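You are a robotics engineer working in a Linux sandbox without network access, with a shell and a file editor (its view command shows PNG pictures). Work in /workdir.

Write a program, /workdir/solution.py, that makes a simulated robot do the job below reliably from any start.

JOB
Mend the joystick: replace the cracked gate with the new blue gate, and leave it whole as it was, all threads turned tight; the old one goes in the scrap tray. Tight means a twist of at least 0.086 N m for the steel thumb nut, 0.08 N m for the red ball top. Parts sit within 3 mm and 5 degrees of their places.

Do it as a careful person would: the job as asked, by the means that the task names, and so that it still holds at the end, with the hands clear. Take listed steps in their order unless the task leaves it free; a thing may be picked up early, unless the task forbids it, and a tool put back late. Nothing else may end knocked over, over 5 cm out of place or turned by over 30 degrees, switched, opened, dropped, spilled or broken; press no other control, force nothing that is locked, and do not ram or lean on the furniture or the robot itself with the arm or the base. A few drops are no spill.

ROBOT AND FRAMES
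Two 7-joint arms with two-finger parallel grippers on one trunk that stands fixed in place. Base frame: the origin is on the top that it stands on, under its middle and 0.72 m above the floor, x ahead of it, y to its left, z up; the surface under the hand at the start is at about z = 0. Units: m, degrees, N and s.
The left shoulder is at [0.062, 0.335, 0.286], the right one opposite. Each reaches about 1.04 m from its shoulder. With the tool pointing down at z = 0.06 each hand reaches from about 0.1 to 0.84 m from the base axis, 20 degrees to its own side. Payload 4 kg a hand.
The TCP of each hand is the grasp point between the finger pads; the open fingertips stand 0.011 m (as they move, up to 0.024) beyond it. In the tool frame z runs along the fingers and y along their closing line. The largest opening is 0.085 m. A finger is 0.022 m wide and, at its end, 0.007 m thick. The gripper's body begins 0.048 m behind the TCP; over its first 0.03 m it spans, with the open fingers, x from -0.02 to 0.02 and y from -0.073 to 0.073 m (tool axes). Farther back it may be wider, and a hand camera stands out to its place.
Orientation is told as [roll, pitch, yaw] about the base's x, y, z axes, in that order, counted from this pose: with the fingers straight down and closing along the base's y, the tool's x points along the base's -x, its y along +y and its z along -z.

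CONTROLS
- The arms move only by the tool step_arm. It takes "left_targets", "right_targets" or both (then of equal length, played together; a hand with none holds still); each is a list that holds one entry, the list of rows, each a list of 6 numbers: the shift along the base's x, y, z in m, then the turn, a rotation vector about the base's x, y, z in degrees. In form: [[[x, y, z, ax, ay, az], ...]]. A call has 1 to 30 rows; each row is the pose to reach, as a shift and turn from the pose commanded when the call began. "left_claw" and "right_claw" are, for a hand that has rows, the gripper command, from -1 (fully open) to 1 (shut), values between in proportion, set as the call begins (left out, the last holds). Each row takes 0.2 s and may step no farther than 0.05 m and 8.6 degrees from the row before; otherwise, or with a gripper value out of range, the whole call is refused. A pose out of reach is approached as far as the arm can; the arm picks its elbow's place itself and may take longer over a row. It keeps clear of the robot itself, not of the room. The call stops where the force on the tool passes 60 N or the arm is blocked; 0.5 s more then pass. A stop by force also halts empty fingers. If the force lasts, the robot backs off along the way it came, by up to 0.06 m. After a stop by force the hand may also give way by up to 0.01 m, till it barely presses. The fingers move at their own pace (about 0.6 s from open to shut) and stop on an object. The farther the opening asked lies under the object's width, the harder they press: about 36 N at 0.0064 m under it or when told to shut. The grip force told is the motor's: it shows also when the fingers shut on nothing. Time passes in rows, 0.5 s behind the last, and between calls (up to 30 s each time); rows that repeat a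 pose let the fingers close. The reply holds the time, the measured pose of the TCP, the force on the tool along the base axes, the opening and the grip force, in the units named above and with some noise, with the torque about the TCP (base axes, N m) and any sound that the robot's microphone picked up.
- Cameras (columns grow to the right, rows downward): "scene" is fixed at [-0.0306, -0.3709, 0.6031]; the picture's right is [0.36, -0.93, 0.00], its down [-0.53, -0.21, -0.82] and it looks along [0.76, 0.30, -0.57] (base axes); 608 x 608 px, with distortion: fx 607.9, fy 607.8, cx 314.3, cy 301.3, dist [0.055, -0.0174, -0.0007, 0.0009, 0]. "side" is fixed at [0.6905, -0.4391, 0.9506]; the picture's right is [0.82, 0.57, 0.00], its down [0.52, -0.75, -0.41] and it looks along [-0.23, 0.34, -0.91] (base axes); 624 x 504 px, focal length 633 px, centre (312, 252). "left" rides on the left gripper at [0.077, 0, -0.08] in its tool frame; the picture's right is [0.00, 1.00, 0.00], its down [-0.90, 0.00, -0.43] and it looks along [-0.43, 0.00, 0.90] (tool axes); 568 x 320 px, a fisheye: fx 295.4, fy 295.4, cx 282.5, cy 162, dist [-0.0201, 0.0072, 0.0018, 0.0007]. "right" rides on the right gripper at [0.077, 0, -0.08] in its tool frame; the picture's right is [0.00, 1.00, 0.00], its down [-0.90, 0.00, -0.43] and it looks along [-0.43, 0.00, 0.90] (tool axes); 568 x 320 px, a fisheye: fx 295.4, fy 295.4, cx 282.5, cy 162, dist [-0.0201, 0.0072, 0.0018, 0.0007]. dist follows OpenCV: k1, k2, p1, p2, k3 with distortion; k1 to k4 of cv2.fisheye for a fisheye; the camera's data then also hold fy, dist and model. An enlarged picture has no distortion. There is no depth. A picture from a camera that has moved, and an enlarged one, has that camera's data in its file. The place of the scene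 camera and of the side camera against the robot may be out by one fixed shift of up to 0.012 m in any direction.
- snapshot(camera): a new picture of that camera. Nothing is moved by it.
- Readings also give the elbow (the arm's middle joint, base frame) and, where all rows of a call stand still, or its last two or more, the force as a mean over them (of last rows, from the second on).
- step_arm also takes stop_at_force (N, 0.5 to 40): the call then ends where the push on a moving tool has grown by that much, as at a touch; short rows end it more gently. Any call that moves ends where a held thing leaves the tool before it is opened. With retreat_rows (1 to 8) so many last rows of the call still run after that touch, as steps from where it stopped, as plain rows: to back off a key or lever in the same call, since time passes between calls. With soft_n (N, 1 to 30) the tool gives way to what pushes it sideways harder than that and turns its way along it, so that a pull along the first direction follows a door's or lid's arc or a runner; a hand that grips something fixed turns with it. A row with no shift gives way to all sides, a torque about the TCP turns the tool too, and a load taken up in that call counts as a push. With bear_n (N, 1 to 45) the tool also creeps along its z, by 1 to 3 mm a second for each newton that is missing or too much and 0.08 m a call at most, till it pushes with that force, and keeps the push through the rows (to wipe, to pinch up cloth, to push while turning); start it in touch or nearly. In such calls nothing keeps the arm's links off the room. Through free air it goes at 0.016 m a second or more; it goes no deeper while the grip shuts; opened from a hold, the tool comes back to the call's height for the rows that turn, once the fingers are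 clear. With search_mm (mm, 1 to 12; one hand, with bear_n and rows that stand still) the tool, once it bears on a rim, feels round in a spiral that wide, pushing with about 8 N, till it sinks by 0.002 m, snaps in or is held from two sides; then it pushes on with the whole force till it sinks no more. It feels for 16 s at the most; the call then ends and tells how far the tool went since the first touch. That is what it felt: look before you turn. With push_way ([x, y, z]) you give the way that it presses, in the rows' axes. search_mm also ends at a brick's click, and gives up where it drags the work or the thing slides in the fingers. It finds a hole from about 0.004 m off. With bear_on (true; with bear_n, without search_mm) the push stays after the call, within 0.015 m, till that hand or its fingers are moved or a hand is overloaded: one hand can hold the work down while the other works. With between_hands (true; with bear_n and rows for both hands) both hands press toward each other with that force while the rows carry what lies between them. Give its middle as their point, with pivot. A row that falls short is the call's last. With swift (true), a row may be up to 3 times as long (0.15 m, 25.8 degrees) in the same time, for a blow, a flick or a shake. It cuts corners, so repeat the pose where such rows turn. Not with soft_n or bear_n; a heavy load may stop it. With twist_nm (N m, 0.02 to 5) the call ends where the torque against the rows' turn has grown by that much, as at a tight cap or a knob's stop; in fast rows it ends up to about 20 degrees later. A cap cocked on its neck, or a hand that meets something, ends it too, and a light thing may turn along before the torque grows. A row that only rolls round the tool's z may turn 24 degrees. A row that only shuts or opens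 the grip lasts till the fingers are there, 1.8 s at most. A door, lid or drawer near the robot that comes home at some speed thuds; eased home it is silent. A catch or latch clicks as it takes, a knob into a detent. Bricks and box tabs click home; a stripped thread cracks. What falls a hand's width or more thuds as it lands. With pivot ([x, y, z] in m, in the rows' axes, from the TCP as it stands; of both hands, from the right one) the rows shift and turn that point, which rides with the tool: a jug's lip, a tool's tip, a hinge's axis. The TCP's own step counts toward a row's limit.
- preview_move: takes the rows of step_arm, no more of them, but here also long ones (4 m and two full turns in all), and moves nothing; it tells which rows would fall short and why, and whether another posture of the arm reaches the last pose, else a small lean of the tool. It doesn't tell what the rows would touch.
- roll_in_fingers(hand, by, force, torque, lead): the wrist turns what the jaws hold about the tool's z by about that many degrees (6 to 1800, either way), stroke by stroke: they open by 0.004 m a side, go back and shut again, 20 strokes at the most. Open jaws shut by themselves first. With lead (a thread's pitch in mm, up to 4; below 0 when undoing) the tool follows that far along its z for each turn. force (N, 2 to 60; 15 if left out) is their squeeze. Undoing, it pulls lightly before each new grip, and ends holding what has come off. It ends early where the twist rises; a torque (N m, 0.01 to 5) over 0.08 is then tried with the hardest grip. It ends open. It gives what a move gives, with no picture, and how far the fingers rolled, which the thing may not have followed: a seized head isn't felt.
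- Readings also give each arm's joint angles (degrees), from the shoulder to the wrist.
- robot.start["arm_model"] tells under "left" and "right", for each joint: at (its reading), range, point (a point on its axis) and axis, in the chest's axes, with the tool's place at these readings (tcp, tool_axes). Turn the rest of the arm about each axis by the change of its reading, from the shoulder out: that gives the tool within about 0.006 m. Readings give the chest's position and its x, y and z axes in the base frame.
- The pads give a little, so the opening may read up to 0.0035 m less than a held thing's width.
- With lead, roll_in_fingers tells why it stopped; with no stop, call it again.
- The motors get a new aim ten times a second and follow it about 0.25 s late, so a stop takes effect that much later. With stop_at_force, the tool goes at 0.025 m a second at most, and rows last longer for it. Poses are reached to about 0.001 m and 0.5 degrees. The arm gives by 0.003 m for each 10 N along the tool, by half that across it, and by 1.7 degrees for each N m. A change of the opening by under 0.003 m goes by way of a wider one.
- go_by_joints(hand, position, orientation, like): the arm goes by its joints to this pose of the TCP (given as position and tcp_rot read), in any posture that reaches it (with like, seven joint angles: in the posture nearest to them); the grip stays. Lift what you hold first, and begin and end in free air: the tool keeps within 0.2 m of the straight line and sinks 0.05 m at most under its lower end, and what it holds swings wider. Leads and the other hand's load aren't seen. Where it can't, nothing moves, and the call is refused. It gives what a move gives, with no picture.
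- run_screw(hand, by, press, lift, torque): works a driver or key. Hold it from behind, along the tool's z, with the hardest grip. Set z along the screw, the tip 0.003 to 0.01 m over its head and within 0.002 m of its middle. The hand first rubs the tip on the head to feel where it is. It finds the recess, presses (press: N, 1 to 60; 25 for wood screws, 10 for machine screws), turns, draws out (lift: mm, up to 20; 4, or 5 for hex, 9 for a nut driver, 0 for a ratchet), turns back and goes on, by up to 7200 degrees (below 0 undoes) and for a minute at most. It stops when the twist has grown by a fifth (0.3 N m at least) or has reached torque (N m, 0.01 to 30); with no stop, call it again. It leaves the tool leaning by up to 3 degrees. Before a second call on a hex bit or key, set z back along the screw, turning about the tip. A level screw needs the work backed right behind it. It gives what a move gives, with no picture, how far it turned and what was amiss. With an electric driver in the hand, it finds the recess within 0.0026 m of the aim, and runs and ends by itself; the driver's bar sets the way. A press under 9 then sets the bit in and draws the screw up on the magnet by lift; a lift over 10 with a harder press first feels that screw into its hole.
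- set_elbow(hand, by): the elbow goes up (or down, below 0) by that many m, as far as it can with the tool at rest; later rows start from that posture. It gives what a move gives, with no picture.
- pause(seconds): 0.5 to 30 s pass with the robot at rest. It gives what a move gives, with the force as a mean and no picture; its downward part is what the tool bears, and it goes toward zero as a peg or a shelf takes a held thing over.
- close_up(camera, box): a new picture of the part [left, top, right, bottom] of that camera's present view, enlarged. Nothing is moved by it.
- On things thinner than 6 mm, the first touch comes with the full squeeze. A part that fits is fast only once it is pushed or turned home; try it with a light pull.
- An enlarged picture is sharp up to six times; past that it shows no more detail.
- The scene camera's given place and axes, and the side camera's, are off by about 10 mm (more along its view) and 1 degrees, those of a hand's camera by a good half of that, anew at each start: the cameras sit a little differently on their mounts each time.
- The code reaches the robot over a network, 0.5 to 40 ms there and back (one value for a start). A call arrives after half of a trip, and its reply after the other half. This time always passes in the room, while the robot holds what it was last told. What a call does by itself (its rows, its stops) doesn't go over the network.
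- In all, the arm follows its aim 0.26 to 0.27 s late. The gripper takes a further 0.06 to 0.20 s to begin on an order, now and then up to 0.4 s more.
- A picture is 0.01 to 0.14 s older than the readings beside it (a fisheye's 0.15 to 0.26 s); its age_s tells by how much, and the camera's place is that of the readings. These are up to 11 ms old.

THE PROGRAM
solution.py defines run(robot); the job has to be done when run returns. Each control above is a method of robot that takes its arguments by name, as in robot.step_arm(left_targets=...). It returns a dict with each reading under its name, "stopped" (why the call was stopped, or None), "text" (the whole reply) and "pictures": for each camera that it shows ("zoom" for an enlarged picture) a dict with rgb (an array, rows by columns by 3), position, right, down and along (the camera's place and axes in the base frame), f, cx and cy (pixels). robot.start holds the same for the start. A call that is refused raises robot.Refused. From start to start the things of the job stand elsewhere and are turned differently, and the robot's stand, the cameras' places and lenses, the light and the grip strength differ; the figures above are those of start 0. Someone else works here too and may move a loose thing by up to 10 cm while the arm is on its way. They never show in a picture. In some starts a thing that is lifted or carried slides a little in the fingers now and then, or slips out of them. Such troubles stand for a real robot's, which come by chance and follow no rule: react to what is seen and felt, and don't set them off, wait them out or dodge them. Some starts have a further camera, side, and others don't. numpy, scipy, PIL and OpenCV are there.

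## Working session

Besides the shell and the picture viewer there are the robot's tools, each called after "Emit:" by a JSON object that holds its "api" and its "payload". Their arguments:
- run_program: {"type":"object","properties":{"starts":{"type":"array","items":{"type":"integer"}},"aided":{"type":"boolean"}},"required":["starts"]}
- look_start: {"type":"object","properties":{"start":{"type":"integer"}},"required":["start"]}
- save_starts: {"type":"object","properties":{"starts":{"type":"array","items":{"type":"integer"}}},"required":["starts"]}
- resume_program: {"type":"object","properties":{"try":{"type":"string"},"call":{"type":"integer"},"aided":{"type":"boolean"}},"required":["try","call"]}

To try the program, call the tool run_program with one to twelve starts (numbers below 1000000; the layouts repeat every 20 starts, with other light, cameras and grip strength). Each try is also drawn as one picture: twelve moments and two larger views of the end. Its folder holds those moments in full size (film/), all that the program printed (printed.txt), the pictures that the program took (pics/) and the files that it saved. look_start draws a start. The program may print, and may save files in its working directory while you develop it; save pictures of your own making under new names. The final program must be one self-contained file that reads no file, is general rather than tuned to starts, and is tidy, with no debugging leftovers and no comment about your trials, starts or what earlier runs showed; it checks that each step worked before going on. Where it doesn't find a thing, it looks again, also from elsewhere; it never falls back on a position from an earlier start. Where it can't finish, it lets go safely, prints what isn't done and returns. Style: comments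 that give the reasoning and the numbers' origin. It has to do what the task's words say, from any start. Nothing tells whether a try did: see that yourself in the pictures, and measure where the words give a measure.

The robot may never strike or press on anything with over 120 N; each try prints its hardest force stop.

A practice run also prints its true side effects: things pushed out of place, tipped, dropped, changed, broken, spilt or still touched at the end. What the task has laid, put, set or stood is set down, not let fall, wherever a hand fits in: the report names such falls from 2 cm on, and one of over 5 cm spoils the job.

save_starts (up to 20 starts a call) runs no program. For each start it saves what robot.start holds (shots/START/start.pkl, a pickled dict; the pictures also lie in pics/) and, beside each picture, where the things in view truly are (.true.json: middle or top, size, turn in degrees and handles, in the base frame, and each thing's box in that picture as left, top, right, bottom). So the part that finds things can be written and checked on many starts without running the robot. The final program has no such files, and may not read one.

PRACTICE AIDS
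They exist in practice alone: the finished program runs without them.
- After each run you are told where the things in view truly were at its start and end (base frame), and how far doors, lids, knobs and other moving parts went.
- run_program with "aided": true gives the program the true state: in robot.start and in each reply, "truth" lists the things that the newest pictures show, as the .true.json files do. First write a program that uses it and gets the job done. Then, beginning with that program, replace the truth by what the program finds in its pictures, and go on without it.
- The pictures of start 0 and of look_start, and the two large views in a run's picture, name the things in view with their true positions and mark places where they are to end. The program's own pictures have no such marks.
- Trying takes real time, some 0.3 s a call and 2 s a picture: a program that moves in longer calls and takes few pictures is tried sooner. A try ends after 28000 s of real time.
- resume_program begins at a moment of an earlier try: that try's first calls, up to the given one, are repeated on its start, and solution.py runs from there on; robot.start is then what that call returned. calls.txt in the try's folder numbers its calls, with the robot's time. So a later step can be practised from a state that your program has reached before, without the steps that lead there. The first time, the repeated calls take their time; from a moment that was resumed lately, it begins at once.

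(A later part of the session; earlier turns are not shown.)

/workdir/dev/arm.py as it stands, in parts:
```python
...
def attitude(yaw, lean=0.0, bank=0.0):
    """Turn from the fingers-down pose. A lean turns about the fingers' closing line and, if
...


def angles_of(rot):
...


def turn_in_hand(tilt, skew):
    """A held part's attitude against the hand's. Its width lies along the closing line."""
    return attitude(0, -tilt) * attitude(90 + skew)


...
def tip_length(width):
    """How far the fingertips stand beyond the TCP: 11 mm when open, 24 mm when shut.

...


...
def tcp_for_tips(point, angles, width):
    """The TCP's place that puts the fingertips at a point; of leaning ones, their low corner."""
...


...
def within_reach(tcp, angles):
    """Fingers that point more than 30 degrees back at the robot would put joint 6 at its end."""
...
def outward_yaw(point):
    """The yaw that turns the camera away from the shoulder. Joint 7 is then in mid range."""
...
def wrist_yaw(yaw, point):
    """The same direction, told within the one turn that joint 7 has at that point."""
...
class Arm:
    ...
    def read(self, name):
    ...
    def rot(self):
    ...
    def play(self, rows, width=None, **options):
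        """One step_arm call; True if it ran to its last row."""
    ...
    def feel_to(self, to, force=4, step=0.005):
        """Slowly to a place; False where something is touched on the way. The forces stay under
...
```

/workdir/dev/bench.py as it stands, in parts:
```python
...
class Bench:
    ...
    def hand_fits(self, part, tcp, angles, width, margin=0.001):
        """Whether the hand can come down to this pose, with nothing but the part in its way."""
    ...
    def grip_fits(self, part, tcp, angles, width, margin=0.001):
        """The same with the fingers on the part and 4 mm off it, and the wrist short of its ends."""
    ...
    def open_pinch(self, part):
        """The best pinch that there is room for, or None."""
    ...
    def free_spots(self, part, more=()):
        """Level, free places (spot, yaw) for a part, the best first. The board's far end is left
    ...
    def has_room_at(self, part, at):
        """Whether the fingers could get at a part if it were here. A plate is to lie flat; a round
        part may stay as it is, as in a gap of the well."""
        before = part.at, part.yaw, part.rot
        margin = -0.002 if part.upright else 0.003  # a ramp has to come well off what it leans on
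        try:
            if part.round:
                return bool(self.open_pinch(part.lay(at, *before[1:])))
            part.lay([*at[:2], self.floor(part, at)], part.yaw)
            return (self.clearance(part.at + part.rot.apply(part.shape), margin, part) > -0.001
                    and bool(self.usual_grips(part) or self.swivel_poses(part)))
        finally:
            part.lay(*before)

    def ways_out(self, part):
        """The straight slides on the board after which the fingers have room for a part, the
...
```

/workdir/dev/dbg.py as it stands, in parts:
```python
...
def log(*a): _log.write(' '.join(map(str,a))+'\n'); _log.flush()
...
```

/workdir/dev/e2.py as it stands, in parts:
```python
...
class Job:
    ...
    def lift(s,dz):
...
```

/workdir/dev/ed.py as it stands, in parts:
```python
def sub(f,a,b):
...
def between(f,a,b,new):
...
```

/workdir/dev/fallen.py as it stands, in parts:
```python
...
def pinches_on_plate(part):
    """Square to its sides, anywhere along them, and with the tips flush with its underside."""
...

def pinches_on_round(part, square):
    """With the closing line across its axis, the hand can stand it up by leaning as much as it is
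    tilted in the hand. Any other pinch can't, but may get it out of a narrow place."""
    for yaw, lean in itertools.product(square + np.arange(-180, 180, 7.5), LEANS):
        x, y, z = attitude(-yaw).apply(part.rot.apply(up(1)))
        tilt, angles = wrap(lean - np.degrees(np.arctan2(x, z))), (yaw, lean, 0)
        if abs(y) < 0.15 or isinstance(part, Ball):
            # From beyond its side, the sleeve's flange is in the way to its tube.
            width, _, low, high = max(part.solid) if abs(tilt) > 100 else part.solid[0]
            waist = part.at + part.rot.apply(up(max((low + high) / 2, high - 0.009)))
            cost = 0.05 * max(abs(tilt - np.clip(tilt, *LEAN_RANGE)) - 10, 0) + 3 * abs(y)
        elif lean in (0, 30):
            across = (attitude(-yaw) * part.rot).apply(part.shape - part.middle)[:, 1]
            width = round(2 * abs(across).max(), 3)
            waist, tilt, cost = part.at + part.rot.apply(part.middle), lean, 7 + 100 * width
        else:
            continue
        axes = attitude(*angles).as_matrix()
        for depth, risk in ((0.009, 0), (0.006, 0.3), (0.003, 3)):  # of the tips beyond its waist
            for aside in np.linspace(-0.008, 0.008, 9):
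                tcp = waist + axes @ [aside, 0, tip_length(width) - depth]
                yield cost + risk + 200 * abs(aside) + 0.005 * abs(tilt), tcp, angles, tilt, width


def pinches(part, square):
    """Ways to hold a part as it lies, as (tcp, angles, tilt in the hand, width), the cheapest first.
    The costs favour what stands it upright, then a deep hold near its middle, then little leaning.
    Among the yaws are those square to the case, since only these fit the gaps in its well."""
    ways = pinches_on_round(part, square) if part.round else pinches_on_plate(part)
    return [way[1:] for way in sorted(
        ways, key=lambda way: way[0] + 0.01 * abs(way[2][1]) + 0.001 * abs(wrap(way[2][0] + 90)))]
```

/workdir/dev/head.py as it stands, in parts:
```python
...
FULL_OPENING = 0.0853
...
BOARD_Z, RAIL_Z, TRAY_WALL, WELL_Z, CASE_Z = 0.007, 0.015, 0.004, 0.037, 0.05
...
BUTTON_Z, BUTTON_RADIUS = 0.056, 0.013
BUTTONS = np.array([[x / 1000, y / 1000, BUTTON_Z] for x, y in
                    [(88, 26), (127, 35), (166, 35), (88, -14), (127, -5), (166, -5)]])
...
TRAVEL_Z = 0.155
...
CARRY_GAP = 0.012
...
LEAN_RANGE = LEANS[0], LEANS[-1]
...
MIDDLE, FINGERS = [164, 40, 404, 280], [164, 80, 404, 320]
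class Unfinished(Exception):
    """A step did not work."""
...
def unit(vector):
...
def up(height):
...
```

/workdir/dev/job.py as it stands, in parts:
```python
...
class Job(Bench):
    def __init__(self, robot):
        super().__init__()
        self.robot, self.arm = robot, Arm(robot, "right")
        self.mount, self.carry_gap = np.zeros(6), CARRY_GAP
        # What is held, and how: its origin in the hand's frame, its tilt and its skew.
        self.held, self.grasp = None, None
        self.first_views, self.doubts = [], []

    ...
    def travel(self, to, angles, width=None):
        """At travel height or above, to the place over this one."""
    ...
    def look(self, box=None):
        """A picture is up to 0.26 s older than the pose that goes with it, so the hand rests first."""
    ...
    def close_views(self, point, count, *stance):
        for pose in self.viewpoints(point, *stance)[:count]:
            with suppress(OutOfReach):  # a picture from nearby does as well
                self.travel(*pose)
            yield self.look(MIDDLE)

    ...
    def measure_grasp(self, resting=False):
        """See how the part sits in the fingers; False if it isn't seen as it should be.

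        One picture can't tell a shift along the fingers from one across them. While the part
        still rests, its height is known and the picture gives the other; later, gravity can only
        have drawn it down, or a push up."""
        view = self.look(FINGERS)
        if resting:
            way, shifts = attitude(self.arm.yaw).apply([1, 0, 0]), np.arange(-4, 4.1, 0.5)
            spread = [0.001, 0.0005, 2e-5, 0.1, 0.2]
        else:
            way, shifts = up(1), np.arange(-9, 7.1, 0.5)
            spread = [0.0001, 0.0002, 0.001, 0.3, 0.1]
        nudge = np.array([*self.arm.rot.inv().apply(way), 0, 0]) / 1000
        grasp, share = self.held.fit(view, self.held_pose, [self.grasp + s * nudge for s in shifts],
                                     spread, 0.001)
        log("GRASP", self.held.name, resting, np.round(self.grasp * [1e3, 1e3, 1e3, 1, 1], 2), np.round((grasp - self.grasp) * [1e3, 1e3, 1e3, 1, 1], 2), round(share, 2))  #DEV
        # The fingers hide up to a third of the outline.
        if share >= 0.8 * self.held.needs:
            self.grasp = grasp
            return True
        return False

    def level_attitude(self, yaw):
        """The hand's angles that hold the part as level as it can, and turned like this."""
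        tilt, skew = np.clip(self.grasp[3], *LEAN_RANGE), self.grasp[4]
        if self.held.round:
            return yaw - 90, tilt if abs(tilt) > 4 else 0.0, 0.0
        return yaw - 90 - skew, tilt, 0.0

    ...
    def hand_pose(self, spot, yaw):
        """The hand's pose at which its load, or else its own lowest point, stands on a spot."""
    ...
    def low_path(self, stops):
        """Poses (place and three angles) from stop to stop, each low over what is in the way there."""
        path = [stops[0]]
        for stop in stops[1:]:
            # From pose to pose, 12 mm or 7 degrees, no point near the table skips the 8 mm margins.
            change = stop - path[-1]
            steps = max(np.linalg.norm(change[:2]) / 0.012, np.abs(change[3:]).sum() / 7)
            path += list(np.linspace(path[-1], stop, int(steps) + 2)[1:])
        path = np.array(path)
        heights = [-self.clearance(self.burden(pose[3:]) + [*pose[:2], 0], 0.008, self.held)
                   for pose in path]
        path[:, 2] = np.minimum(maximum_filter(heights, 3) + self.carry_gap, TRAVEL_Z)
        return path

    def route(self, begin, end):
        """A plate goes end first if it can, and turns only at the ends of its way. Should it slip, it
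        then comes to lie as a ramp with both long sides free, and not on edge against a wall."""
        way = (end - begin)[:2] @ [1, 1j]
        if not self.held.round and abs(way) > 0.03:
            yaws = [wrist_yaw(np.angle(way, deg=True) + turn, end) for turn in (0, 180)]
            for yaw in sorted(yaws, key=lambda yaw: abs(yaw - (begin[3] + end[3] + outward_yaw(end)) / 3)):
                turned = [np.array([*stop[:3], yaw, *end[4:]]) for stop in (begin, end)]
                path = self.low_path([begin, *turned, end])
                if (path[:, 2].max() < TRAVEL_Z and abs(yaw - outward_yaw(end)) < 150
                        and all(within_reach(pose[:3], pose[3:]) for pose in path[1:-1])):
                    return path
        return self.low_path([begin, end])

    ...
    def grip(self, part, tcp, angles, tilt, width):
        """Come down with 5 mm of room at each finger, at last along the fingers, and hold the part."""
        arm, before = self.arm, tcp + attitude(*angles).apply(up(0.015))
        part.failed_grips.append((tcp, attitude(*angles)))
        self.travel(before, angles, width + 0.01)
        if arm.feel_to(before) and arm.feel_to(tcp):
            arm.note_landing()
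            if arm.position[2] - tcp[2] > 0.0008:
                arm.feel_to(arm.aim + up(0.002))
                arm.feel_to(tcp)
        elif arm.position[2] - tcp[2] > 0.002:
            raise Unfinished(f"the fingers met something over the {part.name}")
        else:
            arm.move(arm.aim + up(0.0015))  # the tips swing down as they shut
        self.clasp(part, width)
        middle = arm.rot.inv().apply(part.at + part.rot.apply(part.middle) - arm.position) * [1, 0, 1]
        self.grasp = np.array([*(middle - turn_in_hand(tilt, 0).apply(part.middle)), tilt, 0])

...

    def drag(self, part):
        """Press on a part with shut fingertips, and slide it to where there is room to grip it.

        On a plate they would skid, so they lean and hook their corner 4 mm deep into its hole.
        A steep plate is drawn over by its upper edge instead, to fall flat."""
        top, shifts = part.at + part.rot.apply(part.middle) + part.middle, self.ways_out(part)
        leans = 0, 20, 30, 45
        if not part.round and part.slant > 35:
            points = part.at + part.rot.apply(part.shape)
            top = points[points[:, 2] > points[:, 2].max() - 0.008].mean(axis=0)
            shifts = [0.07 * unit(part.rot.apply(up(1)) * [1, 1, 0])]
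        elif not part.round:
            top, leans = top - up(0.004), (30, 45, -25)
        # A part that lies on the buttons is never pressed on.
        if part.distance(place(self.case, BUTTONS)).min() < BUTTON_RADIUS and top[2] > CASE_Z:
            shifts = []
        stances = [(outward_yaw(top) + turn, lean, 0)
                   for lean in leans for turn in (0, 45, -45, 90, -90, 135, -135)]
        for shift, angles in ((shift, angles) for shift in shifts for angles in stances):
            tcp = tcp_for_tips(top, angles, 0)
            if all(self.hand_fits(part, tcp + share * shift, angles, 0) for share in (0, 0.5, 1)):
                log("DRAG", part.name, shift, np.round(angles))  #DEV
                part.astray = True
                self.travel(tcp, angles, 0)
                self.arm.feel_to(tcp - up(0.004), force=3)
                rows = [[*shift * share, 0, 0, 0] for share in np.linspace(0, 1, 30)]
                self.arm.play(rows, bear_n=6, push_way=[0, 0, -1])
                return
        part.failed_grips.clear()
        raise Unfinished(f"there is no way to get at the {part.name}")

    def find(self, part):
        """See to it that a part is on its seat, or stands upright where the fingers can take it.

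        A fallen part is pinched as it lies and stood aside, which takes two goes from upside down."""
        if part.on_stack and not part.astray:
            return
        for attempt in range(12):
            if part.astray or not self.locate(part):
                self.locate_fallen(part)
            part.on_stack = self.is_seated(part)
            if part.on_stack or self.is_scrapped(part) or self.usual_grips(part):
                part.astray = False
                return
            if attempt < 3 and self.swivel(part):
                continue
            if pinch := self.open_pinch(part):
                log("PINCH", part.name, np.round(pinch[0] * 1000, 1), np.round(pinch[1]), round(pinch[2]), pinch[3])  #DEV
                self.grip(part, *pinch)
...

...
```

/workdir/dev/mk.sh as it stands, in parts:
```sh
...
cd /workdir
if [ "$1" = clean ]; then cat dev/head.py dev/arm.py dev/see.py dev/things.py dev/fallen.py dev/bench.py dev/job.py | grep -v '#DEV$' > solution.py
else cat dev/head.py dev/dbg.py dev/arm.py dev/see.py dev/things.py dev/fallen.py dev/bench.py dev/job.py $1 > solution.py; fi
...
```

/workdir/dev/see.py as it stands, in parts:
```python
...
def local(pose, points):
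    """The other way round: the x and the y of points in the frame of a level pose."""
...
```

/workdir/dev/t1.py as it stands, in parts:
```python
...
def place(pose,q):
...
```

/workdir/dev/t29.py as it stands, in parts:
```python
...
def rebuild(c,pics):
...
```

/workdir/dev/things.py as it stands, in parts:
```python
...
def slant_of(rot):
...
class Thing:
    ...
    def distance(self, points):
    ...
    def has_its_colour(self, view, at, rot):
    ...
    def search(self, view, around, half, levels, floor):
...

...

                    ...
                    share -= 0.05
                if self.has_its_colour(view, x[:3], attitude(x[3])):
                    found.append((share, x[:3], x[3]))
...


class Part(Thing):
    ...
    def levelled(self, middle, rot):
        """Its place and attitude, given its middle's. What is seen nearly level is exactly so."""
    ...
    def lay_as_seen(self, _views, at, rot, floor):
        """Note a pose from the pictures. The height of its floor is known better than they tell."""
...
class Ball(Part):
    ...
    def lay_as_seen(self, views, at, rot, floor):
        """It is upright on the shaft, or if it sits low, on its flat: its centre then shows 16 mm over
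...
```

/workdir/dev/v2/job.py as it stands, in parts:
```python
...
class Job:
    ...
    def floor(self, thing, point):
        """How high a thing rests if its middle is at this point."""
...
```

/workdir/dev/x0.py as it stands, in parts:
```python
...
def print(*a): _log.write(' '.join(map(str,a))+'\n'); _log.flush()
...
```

```bash
cd /workdir && mkdir -p dev_027 && cp dev/*.py dev_027/ && cat dev/ed.py && python3 - <<'E'
exec(open('dev/ed.py').read())
sub('dev/arm.py','''def turn_in_hand(tilt, skew):
    """A held part's attitude against the hand's. Its width lies along the closing line."""
    return attitude(0, -tilt) * attitude(90 + skew)''','''def turn_in_hand(tilt, skew, roll):
    """A held part's attitude against the hand's. Its width lies along the closing line, unless it
    is a plate that is held by its faces: that is rolled by 90 degrees about its length."""
    return attitude(0, -tilt) * attitude(90 + skew, roll)''')
sub('dev/fallen.py','''def pinches_on_round(part, square):''','''def pinches_on_faces(part):
    """A plate that leans on a long side leaves no room to take it by its width. So it is taken by
    its faces, at its upper edge. Fingers that are steeper than it is will right it as they lift."""
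    for turn, roll in itertools.product((0, 180), (-90, 90)):
        square = part.rot * attitude(turn) * turn_in_hand(0, 0, roll).inv()
        yaw, slant, bank = angles_of(square)
        if slant_of(square) > 58:
            continue
        for shift, depth, share, lean in itertools.product(
                np.linspace(-0.045, 0.045, 31), (0.012, 0.007), (1, 0.75, 0.5), (0, slant)):
            angles = yaw, lean, share * bank
            waist = part.at + part.rot.apply(part.middle + [0, shift, 0])
            tcp = (waist + square.apply(up((part.width - depth) / 2))
                   + attitude(*angles).apply(up(tip_length(part.size[2]) - depth / 2)))
            yield 8 + 30 * abs(shift) - 200 * depth - 3 * share, tcp, angles, lean - slant, part.size[2]


def pinches_on_round(part, square):''')
sub('dev/fallen.py','''    ways = pinches_on_round(part, square) if part.round else pinches_on_plate(part)
''','''    if part.round:
        ways = pinches_on_round(part, square)
    else:
        ways = [*pinches_on_plate(part), *pinches_on_faces(part)]
''')
sub('dev/job.py','''            spread = [0.001, 0.0005, 2e-5, 0.1, 0.2]''','''            spread = [0.001, 0.0005, 2e-5, 0.1, 0.2, 0.001]''')
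sub('dev/job.py','''            spread = [0.0001, 0.0002, 0.001, 0.3, 0.1]
        nudge = np.array([*self.arm.rot.inv().apply(way), 0, 0]) / 1000''','''            spread = [0.0001, 0.0002, 0.001, 0.3, 0.1, 0.001]
        nudge = np.array([*self.arm.rot.inv().apply(way), 0, 0, 0]) / 1000''')
s=open('dev/job.py').read().replace('[1e3, 1e3, 1e3, 1, 1]','[1e3, 1e3, 1e3, 1, 1, 1]'); open('dev/job.py','w').write(s)
sub('dev/job.py','''its origin in the hand's frame, its tilt and its skew.''','''its origin in the hand's frame, and its tilt, skew and roll.''')
sub('dev/job.py','''        """The hand's angles that hold the part as level as it can, and turned like this."""
        tilt, skew = np.clip(self.grasp[3], *LEAN_RANGE), self.grasp[4]
''','''        """The hand's angles that hold the part as level as it can, and turned like this. A plate
        that is held by its faces is banked by 36 degrees, so that it sinks face up when let go."""
        tilt, skew, roll = np.clip(self.grasp[3], *LEAN_RANGE), *self.grasp[4:]
''')
sub('dev/job.py','''        return yaw - 90 - skew, tilt, 0.0''','''        return yaw - 90 - skew, tilt, 36.0 * round(roll / 90)''')
sub('dev/job.py','''        self.grasp = np.array([*(middle - turn_in_hand(tilt, 0).apply(part.middle)), tilt, 0])''','''        roll = 0 if part.round else 90 * round((arm.rot.inv() * part.rot).apply(up(1))[1])
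        self.grasp = np.array([*(middle - turn_in_hand(tilt, 0, roll).apply(part.middle)), tilt, 0, roll])''')
sub('dev/job.py','''self.carry_gap, TRAVEL_Z)
        return path''','''self.carry_gap, TRAVEL_Z + 0.03)
        return path''')
sub('dev/job.py','''        """A plate goes end first if it can, and turns only at the ends of its way. Should it slip, it
        then comes to lie as a ramp with both long sides free, and not on edge against a wall."""''','''        """A plate goes end first if it can, and does most of its turning at the low end of its way.
        Should it slip, it then comes to lie flat or as a ramp, and not on edge against a wall."""''')
sub('dev/job.py','''            for yaw in sorted(yaws, key=lambda yaw: abs(yaw - (begin[3] + end[3] + outward_yaw(end)) / 3)):''','''            for yaw in sorted(yaws, key=lambda yaw: abs(yaw - (begin if begin[2] > end[2] else end)[3])):''')
sub('dev/job.py','''                self.travel(*pose)
            yield self.look(MIDDLE)''','''                self.travel(*pose, FULL_OPENING)
            yield self.look(MIDDLE)''')
sub('dev/things.py','''                if self.has_its_colour(view, x[:3], attitude(x[3])):''','''                # A like outline of another size, a gate's for the cover, fits only at a wrong height.
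                if abs(x[2] - z) < 0.009 and self.has_its_colour(view, x[:3], attitude(x[3])):''')
between('dev/job.py','    def drag(self, part):','    def find(self, part):','''    def drag(self, part):
        """Press on a part with shut fingertips, and slide it to where there is room to grip it.

        On a plate they would skid, so they lean and hook their corner 4 mm deep into its hole.
        A steep plate is drawn over by its upper edge instead, to fall flat."""
        top, shifts = part.at + part.rot.apply(part.middle) + part.middle, self.ways_out(part)
        leans = 0, 20, 30, 45
        if not part.round and part.slant > 35:
            points = part.at + part.rot.apply(part.shape)
            top, leans = points[points[:, 2] > points[:, 2].max() - 0.008].mean(axis=0), (20, 0, 30, 45)
            shifts = [0.07 * unit(part.rot.apply(up(1)) * [1, 1, 0])]
        elif not part.round:
            top, leans = top - up(0.004), (30, 45, -25)
        stances = [(outward_yaw(top) + turn, lean, 0)
                   for lean in leans for turn in (0, 45, -45, 90, -90, 135, -135)]
        for shift, angles in ((shift, angles) for shift in shifts for angles in stances):
            tcp, way = tcp_for_tips(top, angles, 0), np.outer([0, 0.5, 1], shift)
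            # Nothing is pressed on where it lies on a button, or would come to.
            gap = part.distance(place(self.case, BUTTONS) - way[:, None]).min()
            if ((top[2] < WELL_Z or gap > BUTTON_RADIUS)
                    and all(self.hand_fits(part, tcp + step, angles, 0) for step in way)):
                log("DRAG", part.name, shift, np.round(angles))  #DEV
                part.astray = True
                self.travel(tcp, angles, 0)
                self.arm.feel_to(tcp - up(0.004), force=3)
                rows = [[*shift * share, 0, 0, 0] for share in np.linspace(0, 1, 30)]
                self.arm.play(rows, bear_n=6, push_way=[0, 0, -1])
                return
        part.failed_grips.clear()
        raise Unfinished(f"there is no way to get at the {part.name}")

''')
E
grep -n "def find" -B3 -A3 dev/job.py; cat dev/tmp/t29_*.txt; grep -h "SEARCH board" runs/023_*/log.txt | cut -c1-90;  grep -h "SEARCH scrap" runs/023_*/log.txt | cut -c1-70 | head -40
```

```text
def sub(f,a,b):
    f='/workdir/dev/'+f; s=open(f).read(); assert s.count(a)==1,(f,a,s.count(a)); open(f,'w').write(s.replace(a,b))
def between(f,a,b,new):
    f='/workdir/dev/'+f; s=open(f).read(); assert s.count(a)==1,(f,a,s.count(a)); i=s.index(a); j=s.index(b,i); open(f,'w').write(s[:i]+new+s[j:])
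435-        part.failed_grips.clear()
436-        raise Unfinished(f"there is no way to get at the {part.name}")
437-
438:    def find(self, part):
439-        """See to it that a part is on its seat, or stands upright where the fingers can take it.
440-
441-        A fallen part is pinched as it lies and stood aside, which takes two goes from upside down."""
0 260 low t31 z31 d108 lie1 29s  0.41 e152.9 a81 t50 | 0.28 e66.1 a133 t81   TOP  0.48 e126.1 a34 t6 
0 260 high t31 z31 d108 lie1 29s  0.33 e129.5 a13 t21 | 0.30 e132.6 a59 t28   TOP  0.54 e127.3 a35 t13 
1 260 low t14 z65 d3 lie1 28s  0.67 e1.3 a0 t14 | 0.67 e1.4 a1 t14   TOP  0.67 e1.3 a0 t14 
1 260 high t14 z65 d3 lie1 29s  0.69 e1.8 a0 t14 | 0.69 e1.8 a0 t14   TOP  0.69 e1.8 a0 t14 
SEARCH board [(0.75, [635.9, -177.4, 0.0], 3.6), (0.54, [623.8, -244.7, -1.8], 2.9), (0.5,
SEARCH board [(0.79, [655.2, -205.3, -0.0], 4.9), (0.46, [647.8, -153.7, -0.8], 4.8), (0.4
SEARCH board [(0.8, [626.2, -189.8, -0.0], 5.7), (0.55, [619.7, -138.9, -0.2], 5.7), (0.49
SEARCH board [(0.8, [697.5, -199.1, -0.0], 1.2), (0.46, [700.0, -240.1, 0.2], 1.6), (0.45,
SEARCH board [(0.76, [631.9, -205.6, -0.0], 0.3), (0.59, [630.5, -245.3, -0.4], 0.4), (0.4
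SEARCH board [(0.71, [650.9, -200.3, -0.0], -0.7), (0.53, [660.1, -241.5, 2.6], -0.8), (0.
SEARCH board [(0.78, [659.2, -195.2, -0.0], 1.3), (0.51, [657.9, -241.9, 1.7], 0.2), (0.5,
SEARCH board [(0.83, [667.3, -201.1, -0.0], 0.4), (0.59, [667.3, -245.3, 0.4], -0.0), (0.4
SEARCH board [(0.78, [626.1, -195.1, 0.0], 3.0), (0.46, [627.0, -244.2, -4.2], 0.8), (0.43
SEARCH board [(0.84, [623.9, -200.0, -0.0], -0.8), (0.54, [464.5, -196.1, -2.6], -0.9), (0
SEARCH board [(0.83, [651.8, -199.3, -0.0], -0.5), (0.57, [660.6, -237.9, 3.9], -0.4), (0.
SEARCH board [(0.85, [662.9, -164.6, -0.0], 12.3), (0.44, [783.7, -137.4, 1.3], 12.5), (0.
SEARCH scrap tray [(0.89, [664.7, -8.1, 8.9], -61.8)]
SEARCH scrap tray [(0.78, [661.7, -8.0, 0.0], -62.5), (0.45, [673.4, 1
SEARCH scrap tray [(0.95, [664.4, -10.9, 8.7], -62.0), (0.43, [673.7, 
SEARCH scrap tray [(0.72, [661.6, -7.1, 0.0], -62.9)]
SEARCH scrap tray [(0.84, [427.6, -183.0, 7.0], 4.8)]
SEARCH scrap tray [(0.99, [427.9, -184.8, 7.1], 4.8), (0.39, [448.5, -
SEARCH scrap tray [(0.86, [426.9, -184.0, 7.0], 5.0), (0.41, [448.3, -
SEARCH scrap tray [(0.99, [427.1, -184.5, 7.1], 4.9)]
SEARCH scrap tray [(0.88, [426.9, -184.8, 7.1], 4.5)]
SEARCH scrap tray [(0.83, [398.5, -171.3, 7.0], 5.6), (0.39, [415.8, -
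SEARCH scrap tray [(0.99, [397.9, -171.5, 7.2], 5.7), (0.48, [395.7, -
SEARCH scrap tray [(0.99, [398.0, -171.3, 7.1], 5.7)]
SEARCH scrap tray [(0.91, [398.1, -171.2, 7.1], 5.7)]
SEARCH scrap tray [(0.74, [471.8, -162.5, 7.0], 1.1), (0.57, [471.1, -
SEARCH scrap tray [(1.0, [471.7, -163.3, 7.1], 1.3), (0.54, [490.5, -1
SEARCH scrap tray [(0.98, [472.3, -163.2, 7.1], 1.4)]
SEARCH scrap tray [(0.93, [472.5, -163.1, 7.1], 1.2), (0.57, [490.4, -
SEARCH scrap tray [(0.99, [406.6, -166.4, 7.0], 0.3), (0.39, [426.5, -
SEARCH scrap tray [(1.0, [405.7, -166.1, 7.1], 0.6), (0.48, [405.7, -1
SEARCH scrap tray [(1.0, [406.0, -166.1, 7.1], 0.6), (0.51, [405.8, -1
SEARCH scrap tray [(1.0, [406.0, -166.1, 7.1], 0.6), (0.49, [405.9, -1
SEARCH scrap tray [(1.0, [406.0, -166.1, 7.1], 0.7)]
SEARCH scrap tray [(0.92, [406.0, -166.3, 7.1], 0.4)]
SEARCH scrap tray [(0.96, [427.1, -157.6, 7.0], -1.0), (0.63, [447.6, 
SEARCH scrap tray [(1.0, [427.0, -156.9, 7.2], -0.8), (0.54, [427.1, -
SEARCH scrap tray [(1.0, [426.8, -156.9, 7.1], -0.8), (0.59, [447.5, -
SEARCH scrap tray [(0.94, [426.8, -157.4, 7.1], -0.9), (0.61, [447.6, 
SEARCH scrap tray [(0.78, [433.3, -159.1, 7.0], 1.2), (0.63, [451.3, -
SEARCH scrap tray [(0.99, [432.9, -159.7, 7.2], 1.4), (0.5, [432.2, -1
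SEARCH scrap tray [(1.0, [433.8, -159.4, 7.1], 1.5)]
SEARCH scrap tray [(0.93, [434.0, -159.6, 7.1], 1.3)]
SEARCH scrap tray [(0.71, [441.9, -161.6, 7.0], 0.3), (0.56, [441.8, -
SEARCH scrap tray [(1.0, [442.0, -160.8, 7.1], 0.6), (0.49, [441.6, -1
SEARCH scrap tray [(0.98, [442.0, -160.7, 7.1], 0.4)]
SEARCH scrap tray [(0.92, [441.7, -160.7, 7.1], 0.2)]
SEARCH scrap tray [(0.83, [399.6, -166.2, 7.0], 3.1)]
SEARCH scrap tray [(1.0, [399.7, -166.3, 7.1], 3.1), (0.44, [398.5, -1
SEARCH scrap tray [(0.98, [399.8, -166.2, 7.1], 3.2), (0.49, [398.4, -
SEARCH scrap tray [(0.92, [399.9, -166.1, 7.1], 2.9)]
SEARCH scrap tray [(0.83, [399.4, -155.7, 7.0], -0.5), (0.64, [412.4, Traceback (most recent call last):
  File "<stdin>", line 2, in <module>
  File "<string>", line 2, in sub
FileNotFoundError: [Errno 2] No such file or directory: '/workdir/dev/dev/arm.py'
```

```bash
cd /workdir && python3 - <<'E'
exec(open('dev/ed.py').read())
sub('arm.py','''def turn_in_hand(tilt, skew):
    """A held part's attitude against the hand's. Its width lies along the closing line."""
    return attitude(0, -tilt) * attitude(90 + skew)''','''def turn_in_hand(tilt, skew, roll):
    """A held part's attitude against the hand's. Its width lies along the closing line, unless it
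    is a plate that is held by its faces: that is rolled by 90 degrees about its length."""
    return attitude(0, -tilt) * attitude(90 + skew, roll)''')
sub('fallen.py','''def pinches_on_round(part, square):''','''def pinches_on_faces(part):
    """A plate that leans on a long side leaves no room to take it by its width. So it is taken by
    its faces, at its upper edge. Fingers that are steeper than it is will right it as they lift."""
    for turn, roll in itertools.product((0, 180), (-90, 90)):
        square = part.rot * attitude(turn) * turn_in_hand(0, 0, roll).inv()
        yaw, slant, bank = angles_of(square)
        if slant_of(square) > 58:
            continue
        for shift, depth, share, lean in itertools.product(
                np.linspace(-0.045, 0.045, 31), (0.012, 0.007), (1, 0.75, 0.5), (slant, 0)):
            angles = yaw, lean, share * bank
            waist = part.at + part.rot.apply(part.middle + [0, shift, 0])
            tcp = (waist + square.apply(up((part.width - depth) / 2))
                   + attitude(*angles).apply(up(tip_length(part.size[2]) - depth / 2)))
            yield 8 + 30 * abs(shift) - 200 * depth - 3 * share, tcp, angles, lean - slant, part.size[2]


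def pinches_on_round(part, square):''')
sub('fallen.py','''    ways = pinches_on_round(part, square) if part.round else pinches_on_plate(part)
''','''    if part.round:
        ways = pinches_on_round(part, square)
    else:
        ways = [*pinches_on_plate(part), *pinches_on_faces(part)]
''')
sub('job.py','''            spread = [0.001, 0.0005, 2e-5, 0.1, 0.2]''','''            spread = [0.001, 0.0005, 2e-5, 0.1, 0.2, 0.001]''')
sub('job.py','''            spread = [0.0001, 0.0002, 0.001, 0.3, 0.1]
        nudge = np.array([*self.arm.rot.inv().apply(way), 0, 0]) / 1000''','''            spread = [0.0001, 0.0002, 0.001, 0.3, 0.1, 0.001]
        nudge = np.array([*self.arm.rot.inv().apply(way), 0, 0, 0]) / 1000''')
s=open('dev/job.py').read().replace('[1e3, 1e3, 1e3, 1, 1]','[1e3, 1e3, 1e3, 1, 1, 1]'); open('dev/job.py','w').write(s)
sub('job.py','''its origin in the hand's frame, its tilt and its skew.''','''its origin in the hand's frame, and its tilt, skew and roll.''')
sub('job.py','''        """The hand's angles that hold the part as level as it can, and turned like this."""
        tilt, skew = np.clip(self.grasp[3], *LEAN_RANGE), self.grasp[4]
''','''        """The hand's angles that hold the part as level as it can, and turned like this. A plate
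        that is held by its faces is banked by 36 degrees, so that it sinks face up when let go."""
        tilt, skew, roll = np.clip(self.grasp[3], *LEAN_RANGE), *self.grasp[4:]
''')
sub('job.py','''        return yaw - 90 - skew, tilt, 0.0''','''        return yaw - 90 - skew, tilt, 36.0 * round(roll / 90)''')
sub('job.py','''        self.grasp = np.array([*(middle - turn_in_hand(tilt, 0).apply(part.middle)), tilt, 0])''','''        roll = 0 if part.round else 90 * round((arm.rot.inv() * part.rot).apply(up(1))[1])
        self.grasp = np.array([*(middle - turn_in_hand(tilt, 0, roll).apply(part.middle)), tilt, 0, roll])''')
sub('job.py','''self.carry_gap, TRAVEL_Z)
        return path''','''self.carry_gap, TRAVEL_Z + 0.03)
        return path''')
sub('job.py','''        """A plate goes end first if it can, and turns only at the ends of its way. Should it slip, it
        then comes to lie as a ramp with both long sides free, and not on edge against a wall."""''','''        """A plate goes end first if it can, and does most of its turning at the low end of its way.
        Should it slip, it then comes to lie flat or as a ramp, and not on edge against a wall."""''')
sub('job.py','''            for yaw in sorted(yaws, key=lambda yaw: abs(yaw - (begin[3] + end[3] + outward_yaw(end)) / 3)):''','''            for yaw in sorted(yaws, key=lambda yaw: abs(yaw - (begin if begin[2] > end[2] else end)[3])):''')
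sub('job.py','''                self.travel(*pose)
            yield self.look(MIDDLE)''','''                self.travel(*pose, FULL_OPENING)
            yield self.look(MIDDLE)''')
sub('things.py','''                if self.has_its_colour(view, x[:3], attitude(x[3])):''','''                # A like outline of another size, a gate's for the cover, fits only at a wrong height.
                if abs(x[2] - z) < 0.009 and self.has_its_colour(view, x[:3], attitude(x[3])):''')
between('job.py','    def drag(self, part):','    def find(self, part):','''    def drag(self, part):
        """Press on a part with shut fingertips, and slide it to where there is room to grip it.

        On a plate they would skid, so they lean and hook their corner 4 mm deep into its hole.
        A steep plate is drawn over by its upper edge instead, to fall flat."""
        top, shifts = part.at + part.rot.apply(part.middle) + part.middle, self.ways_out(part)
        leans = 0, 20, 30, 45
        if not part.round and part.slant > 35:
            points = part.at + part.rot.apply(part.shape)
            top, leans = points[points[:, 2] > points[:, 2].max() - 0.008].mean(axis=0), (20, 0, 30, 45)
            shifts = [0.07 * unit(part.rot.apply(up(1)) * [1, 1, 0])]
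        elif not part.round:
            top, leans = top - up(0.004), (30, 45, -25)
        stances = [(outward_yaw(top) + turn, lean, 0)
                   for lean in leans for turn in (0, 45, -45, 90, -90, 135, -135)]
        for shift, angles in ((shift, angles) for shift in shifts for angles in stances):
            tcp, way = tcp_for_tips(top, angles, 0), np.outer([0, 0.5, 1], shift)
            # Nothing is pressed on where it lies on a button, or would come to.
            gap = part.distance(place(self.case, BUTTONS) - way[:, None]).min()
            if ((top[2] < WELL_Z or gap > BUTTON_RADIUS)
                    and all(self.hand_fits(part, tcp + step, angles, 0) for step in way)):
                log("DRAG", part.name, shift, np.round(angles))  #DEV
                part.astray = True
                self.travel(tcp, angles, 0)
                self.arm.feel_to(tcp - up(0.004), force=3)
                rows = [[*shift * share, 0, 0, 0] for share in np.linspace(0, 1, 30)]
                self.arm.play(rows, bear_n=6, push_way=[0, 0, -1])
                return
        part.failed_grips.clear()
        raise Unfinished(f"there is no way to get at the {part.name}")

''')
E
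cat > dev/t30.py <<'E'
# what would be done with the true poses of run 027
__name__='x'; exec(open('dev/t29.py').read())
class FA: load=0.006
for i,c in enumerate(C):
    R=Rot.from_quat(c['r']); R=R if slant_of(R)<90 else R*attitude(0,180)
    if slant_of(R)<23.5: continue
    j,part,views=rebuild(c,c['high'][:1]); j.__class__=Job; j.arm=FA(); j.carry_gap=CARRY_GAP
    at,r=part.levelled(c['m'],R); part.lay_as_seen(views,at,r,j.floor(part,at)); part.on_stack=False; t0=time.time(); p=j.open_pinch(part); out=''
    if p and p[3]<0.02:
        rot=attitude(*p[1]); middle=rot.inv().apply(part.at+part.rot.apply(part.middle)-p[0])*[1,0,1]; roll=90*round((rot.inv()*part.rot).apply(up(1))[1])
        j.grasp=np.array([*(middle-turn_in_hand(p[2],0,roll).apply(part.middle)),p[2],0,roll]); j.held=part; out='nospot'
        for spot,yaw in j.free_spots(part):
            tcp,a=j.hand_pose(spot,yaw)
            if j.grip_fits(part,tcp,a,0.006,0.002):
                path=j.route(np.array([*p[0],wrist_yaw(p[1][0],p[0]),*p[1][1:]]),np.array([*tcp,wrist_yaw(a[0],tcp),*a[1:]]))
                out=f"spot {np.round(local(j.case,spot)*1000)} {np.round(a)} tcpz {tcp[2]:.3f} slant {slant_of(attitude(*a)*turn_in_hand(*j.grasp[3:])):.0f} top {path[:,2].max():.3f} reach {np.mean([within_reach(q[:3],q[3:]) for q in path]):.2f} n{len(path)}"; break
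    print(i,c['run'][-3:],'t%d z%d'%(slant_of(R),c['m'][2]*1000),np.round(local(j.case,c['m'])*1000),p and (np.round(local(j.case,p[0])*1000).tolist(),round(p[0][2]*1000),np.round(p[1]).tolist(),round(p[2]),float(p[3])),out,'%.1fs'%(time.time()-t0),flush=True)
E
OMP_NUM_THREADS=1 python3 dev/t30.py; cat dev/tmp/t29_*.txt | sort -n
```

```text
0 260 t31 z31 [ 34. 120.] ([34.0, 104.0], 64, [-89.0, 15.0, 0.0], 46, 0.058)  0.3s
2 260 t46 z48 [ 18. -87.] ([18.0, -105.0], 59, [-89.0, 30.0, -1.0], -17, 0.058)  0.0s
4 260 t42 z66 [ 28. -11.] ([-3.0, -19.0], 96, [-80.0, 0.0, 47.0], 12, 0.006) spot [  11. -151.] [-85.  12.  36.] tcpz 0.065 slant 54 top 0.129 reach 1.00 n21 0.7s
6 262 t27 z78 [  3. -34.] ([4.0, -49.0], 93, [-90.0, 15.0, -1.0], -13, 0.058)  0.0s
7 262 t40 z58 [-27.   7.] ([-2.0, 19.0], 90, [-91.0, 0.0, -25.0], -1, 0.006) spot [-131. -112.] [181.  -1. -36.] tcpz 0.064 slant 54 top 0.132 reach 1.00 n18 2.5s
9 263 t43 z79 [11. 17.] ([-1.0, 25.0], 97, [-141.0, -25.0, 38.0], -1, 0.058)  0.1s
10 263 t61 z74 [ 5. 21.] ([17.0, 5.0], 111, [-146.0, 0.0, -29.0], 0, 0.006) spot [ 14. 151.] [ 90.  -0. -36.] tcpz 0.066 slant 54 top 0.140 reach 1.00 n34 1.4s
15 267 t42 z60 [-28.   2.] ([-4.0, 18.0], 93, [-99.0, 0.0, -24.0], 1, 0.006) spot [-130. -122.] [183.   1. -36.] tcpz 0.064 slant 54 top 0.132 reach 1.00 n18 2.3s
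17 267 t30 z81 [27.  3.] ([37.0, 3.0], 99, [174.0, 0.0, -1.0], 31, 0.058)  0.0s
22 270 t43 z67 [-27.  19.] ([-3.0, 18.0], 99, [-59.0, 0.0, -23.0], -13, 0.006) spot [  8. 152.] [102. -13. -36.] tcpz 0.064 slant 54 top 0.139 reach 1.00 n46 2.3s
23 270 t42 z66 [-28.  17.] ([-3.0, 19.0], 99, [-60.0, 0.0, -24.0], -12, 0.006) spot [  8. 152.] [102. -12. -36.] tcpz 0.064 slant 54 top 0.139 reach 1.00 n45 2.6s
24 270 t42 z66 [-28.  12.] ([-4.0, 20.0], 100, [-60.0, 0.0, -24.0], -12, 0.006) spot [  9. 153.] [102. -12. -36.] tcpz 0.064 slant 54 top 0.138 reach 1.00 n45 2.5s
25 270 t42 z65 [-28.   8.] ([-4.0, 19.0], 99, [-60.0, 0.0, -24.0], -12, 0.006) spot [  9. 153.] [102. -12. -36.] tcpz 0.064 slant 54 top 0.137 reach 1.00 n45 2.3s
29 272 t37 z43 [-13.  98.] ([-13.0, 108.0], 61, [-63.0, 0.0, 0.0], 37, 0.058)  0.0s
30 272 t55 z75 [ 4. 19.] ([19.0, -1.0], 109, [-141.0, 0.0, -34.0], 4, 0.006) spot [  0. 158.] [100.   4. -36.] tcpz 0.066 slant 54 top 0.136 reach 1.00 n33 1.9s
32 272 t33 z41 [  3. 104.] ([4.0, 118.0], 55, [-64.0, -15.0, -1.0], 18, 0.058)  0.0s
33 272 t43 z60 [28. -5.] ([-3.0, -17.0], 89, [-62.0, 0.0, 47.0], 1, 0.006) nospot 0.9s
34 272 t23 z55 [54. -5.] None  1.5s
40 315 t42 z59 [27. -3.] ([-3.0, -18.0], 88, [-79.0, 0.0, 47.0], 1, 0.006) nospot 0.9s
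41 315 t33 z55 [53. -3.] None  1.7s
43 318 t55 z75 [  4. -17.] ([18.0, 8.0], 110, [179.0, 0.0, 34.0], -4, 0.006) nospot 1.2s
45 318 t42 z59 [-28.  -8.] ([-4.0, -17.0], 92, [-97.0, 0.0, -24.0], 1, 0.006) spot [ 14. 146.] [ 92.   1. -36.] tcpz 0.064 slant 54 top 0.132 reach 1.00 n28 1.7s
47 318 t23 z64 [4. 3.] ([14.0, 10.0], 81, [-119.0, 0.0, -22.0], 8, 0.058)  0.0s
0 260 high t31 z31 d108 lie1 29s  0.33 e129.5 a13 t21 | 0.30 e132.6 a59 t28   TOP  0.54 e127.3 a35 t13 
0 260 low t31 z31 d108 lie1 29s  0.41 e152.9 a81 t50 | 0.28 e66.1 a133 t81   TOP  0.48 e126.1 a34 t6 
1 260 high t14 z65 d3 lie1 29s  0.69 e1.8 a0 t14 | 0.69 e1.8 a0 t14   TOP  0.69 e1.8 a0 t14 
1 260 low t14 z65 d3 lie1 28s  0.67 e1.3 a0 t14 | 0.67 e1.4 a1 t14   TOP  0.67 e1.3 a0 t14 
2 260 high t46 z48 d15 lie1 29s  0.61 e1.5 a0 t47 | 0.61 e1.5 a0 t47   TOP  0.61 e1.5 a0 t47 
3 260 low t10 z62 d21 lie1 30s  0.66 e0.4 a0 t10 | 0.66 e0.4 a0 t10   TOP  0.66 e0.4 a0 t10 
```

```bash
cd /workdir && sed -i 's/tilt, 36.0 \* round(roll/tilt, 25.0 * round(roll/; s/is banked by 36 degrees/is banked by 25 degrees/' dev/job.py && OMP_NUM_THREADS=1 python3 dev/t30.py | grep 0.006; cat dev/tmp/t29_*.txt | sort -n
```

```text
4 260 t42 z66 [ 28. -11.] ([-3.0, -19.0], 96, [-80.0, 0.0, 47.0], 12, 0.006) spot [  11. -151.] [-85.  12.  25.] tcpz 0.072 slant 65 top 0.144 reach 1.00 n22 0.9s
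7 262 t40 z58 [-27.   7.] ([-2.0, 19.0], 90, [-91.0, 0.0, -25.0], -1, 0.006) spot [-131. -112.] [-89.  -1. -25.] tcpz 0.070 slant 65 top 0.135 reach 1.00 n29 2.0s
10 263 t61 z74 [ 5. 21.] ([17.0, 5.0], 111, [-146.0, 0.0, -29.0], 0, 0.006) spot [ 14. 151.] [ 90.  -0. -25.] tcpz 0.072 slant 65 top 0.140 reach 1.00 n33 1.3s
15 267 t42 z60 [-28.   2.] ([-4.0, 18.0], 93, [-99.0, 0.0, -24.0], 1, 0.006) spot [-130. -122.] [183.   1. -25.] tcpz 0.070 slant 65 top 0.132 reach 1.00 n30 1.5s
22 270 t43 z67 [-27.  19.] ([-3.0, 18.0], 99, [-59.0, 0.0, -23.0], -13, 0.006) spot [  8. 152.] [102. -13. -25.] tcpz 0.070 slant 65 top 0.139 reach 1.00 n45 2.2s
23 270 t42 z66 [-28.  17.] ([-3.0, 19.0], 99, [-60.0, 0.0, -24.0], -12, 0.006) spot [  8. 152.] [102. -12. -25.] tcpz 0.070 slant 65 top 0.139 reach 1.00 n43 2.4s
24 270 t42 z66 [-28.  12.] ([-4.0, 20.0], 100, [-60.0, 0.0, -24.0], -12, 0.006) spot [  9. 153.] [102. -12. -25.] tcpz 0.070 slant 65 top 0.138 reach 1.00 n43 2.4s
25 270 t42 z65 [-28.   8.] ([-4.0, 19.0], 99, [-60.0, 0.0, -24.0], -12, 0.006) spot [  9. 153.] [102. -12. -25.] tcpz 0.070 slant 65 top 0.137 reach 1.00 n43 2.7s
30 272 t55 z75 [ 4. 19.] ([19.0, -1.0], 109, [-141.0, 0.0, -34.0], 4, 0.006) spot [  0. 158.] [100.   4. -25.] tcpz 0.072 slant 65 top 0.138 reach 1.00 n35 2.1s
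33 272 t43 z60 [28. -5.] ([-3.0, -17.0], 89, [-62.0, 0.0, 47.0], 1, 0.006) spot [ -0. 158.] [100.   1.  25.] tcpz 0.072 slant 65 top 0.138 reach 1.00 n49 1.0s
40 315 t42 z59 [27. -3.] ([-3.0, -18.0], 88, [-79.0, 0.0, 47.0], 1, 0.006) nospot 1.0s
43 318 t55 z75 [  4. -17.] ([18.0, 8.0], 110, [179.0, 0.0, 34.0], -4, 0.006) spot [ -1. 144.] [92. -4. 25.] tcpz 0.072 slant 65 top 0.166 reach 0.75 n16 1.5s
45 318 t42 z59 [-28.  -8.] ([-4.0, -17.0], 92, [-97.0, 0.0, -24.0], 1, 0.006) spot [ 14. 146.] [ 92.   1. -25.] tcpz 0.070 slant 65 top 0.144 reach 1.00 n42 1.7s
0 260 high t31 z31 d108 lie1 29s  0.33 e129.5 a13 t21 | 0.30 e132.6 a59 t28   TOP  0.54 e127.3 a35 t13 
0 260 low t31 z31 d108 lie1 29s  0.41 e152.9 a81 t50 | 0.28 e66.1 a133 t81   TOP  0.48 e126.1 a34 t6 
1 260 high t14 z65 d3 lie1 29s  0.69 e1.8 a0 t14 | 0.69 e1.8 a0 t14   TOP  0.69 e1.8 a0 t14 
1 260 low t14 z65 d3 lie1 28s  0.67 e1.3 a0 t14 | 0.67 e1.4 a1 t14   TOP  0.67 e1.3 a0 t14 
2 260 high t46 z48 d15 lie1 29s  0.61 e1.5 a0 t47 | 0.61 e1.5 a0 t47   TOP  0.61 e1.5 a0 t47 
3 260 high t10 z62 d21 lie1 33s  0.70 e0.5 a0 t11 | 0.70 e0.5 a0 t11   TOP  0.70 e0.5 a0 t11 
3 260 low t10 z62 d21 lie1 30s  0.66 e0.4 a0 t10 | 0.66 e0.4 a0 t10   TOP  0.66 e0.4 a0 t10 
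4 260 high t42 z66 d18 lie1 23s  0.46 e2.2 a0 t43 | 0.40 e92.8 a67 t56   TOP  0.49 e37.4 a52 t9 
4 260 low t42 z66 d18 lie1 33s  0.26 e39.7 a114 t62 | 0.22 e80.3 a99 t91   TOP  0.56 e64.9 a126 t70 
5 262 high t0 z54 d8 lie1 27s  0.70 e0.8 a1 t0 | 0.70 e0.8 a1 t0   TOP  0.70 e0.8 a1 t0 
5 262 low t0 z54 d8 lie1 23s  0.68 e0.7 a1 t0 | 0.68 e0.7 a1 t0   TOP  0.68 e0.7 a1 t0 
6 262 high t27 z78 d15 lie1 33s  0.58 e1.3 a0 t28 | 0.58 e1.3 a0 t28   TOP  0.58 e1.3 a0 t28 
6 262 low t27 z78 d15 lie1 26s  0.68 e0.7 a1 t27 | 0.68 e0.7 a1 t27   TOP  0.68 e0.7 a1 t27 
7 262 low t40 z58 d18 lie1 33s  0.58 e1.0 a1 t42 | 0.40 e58.5 a62 t51   TOP  0.58 e1.0 a1 t42 
```

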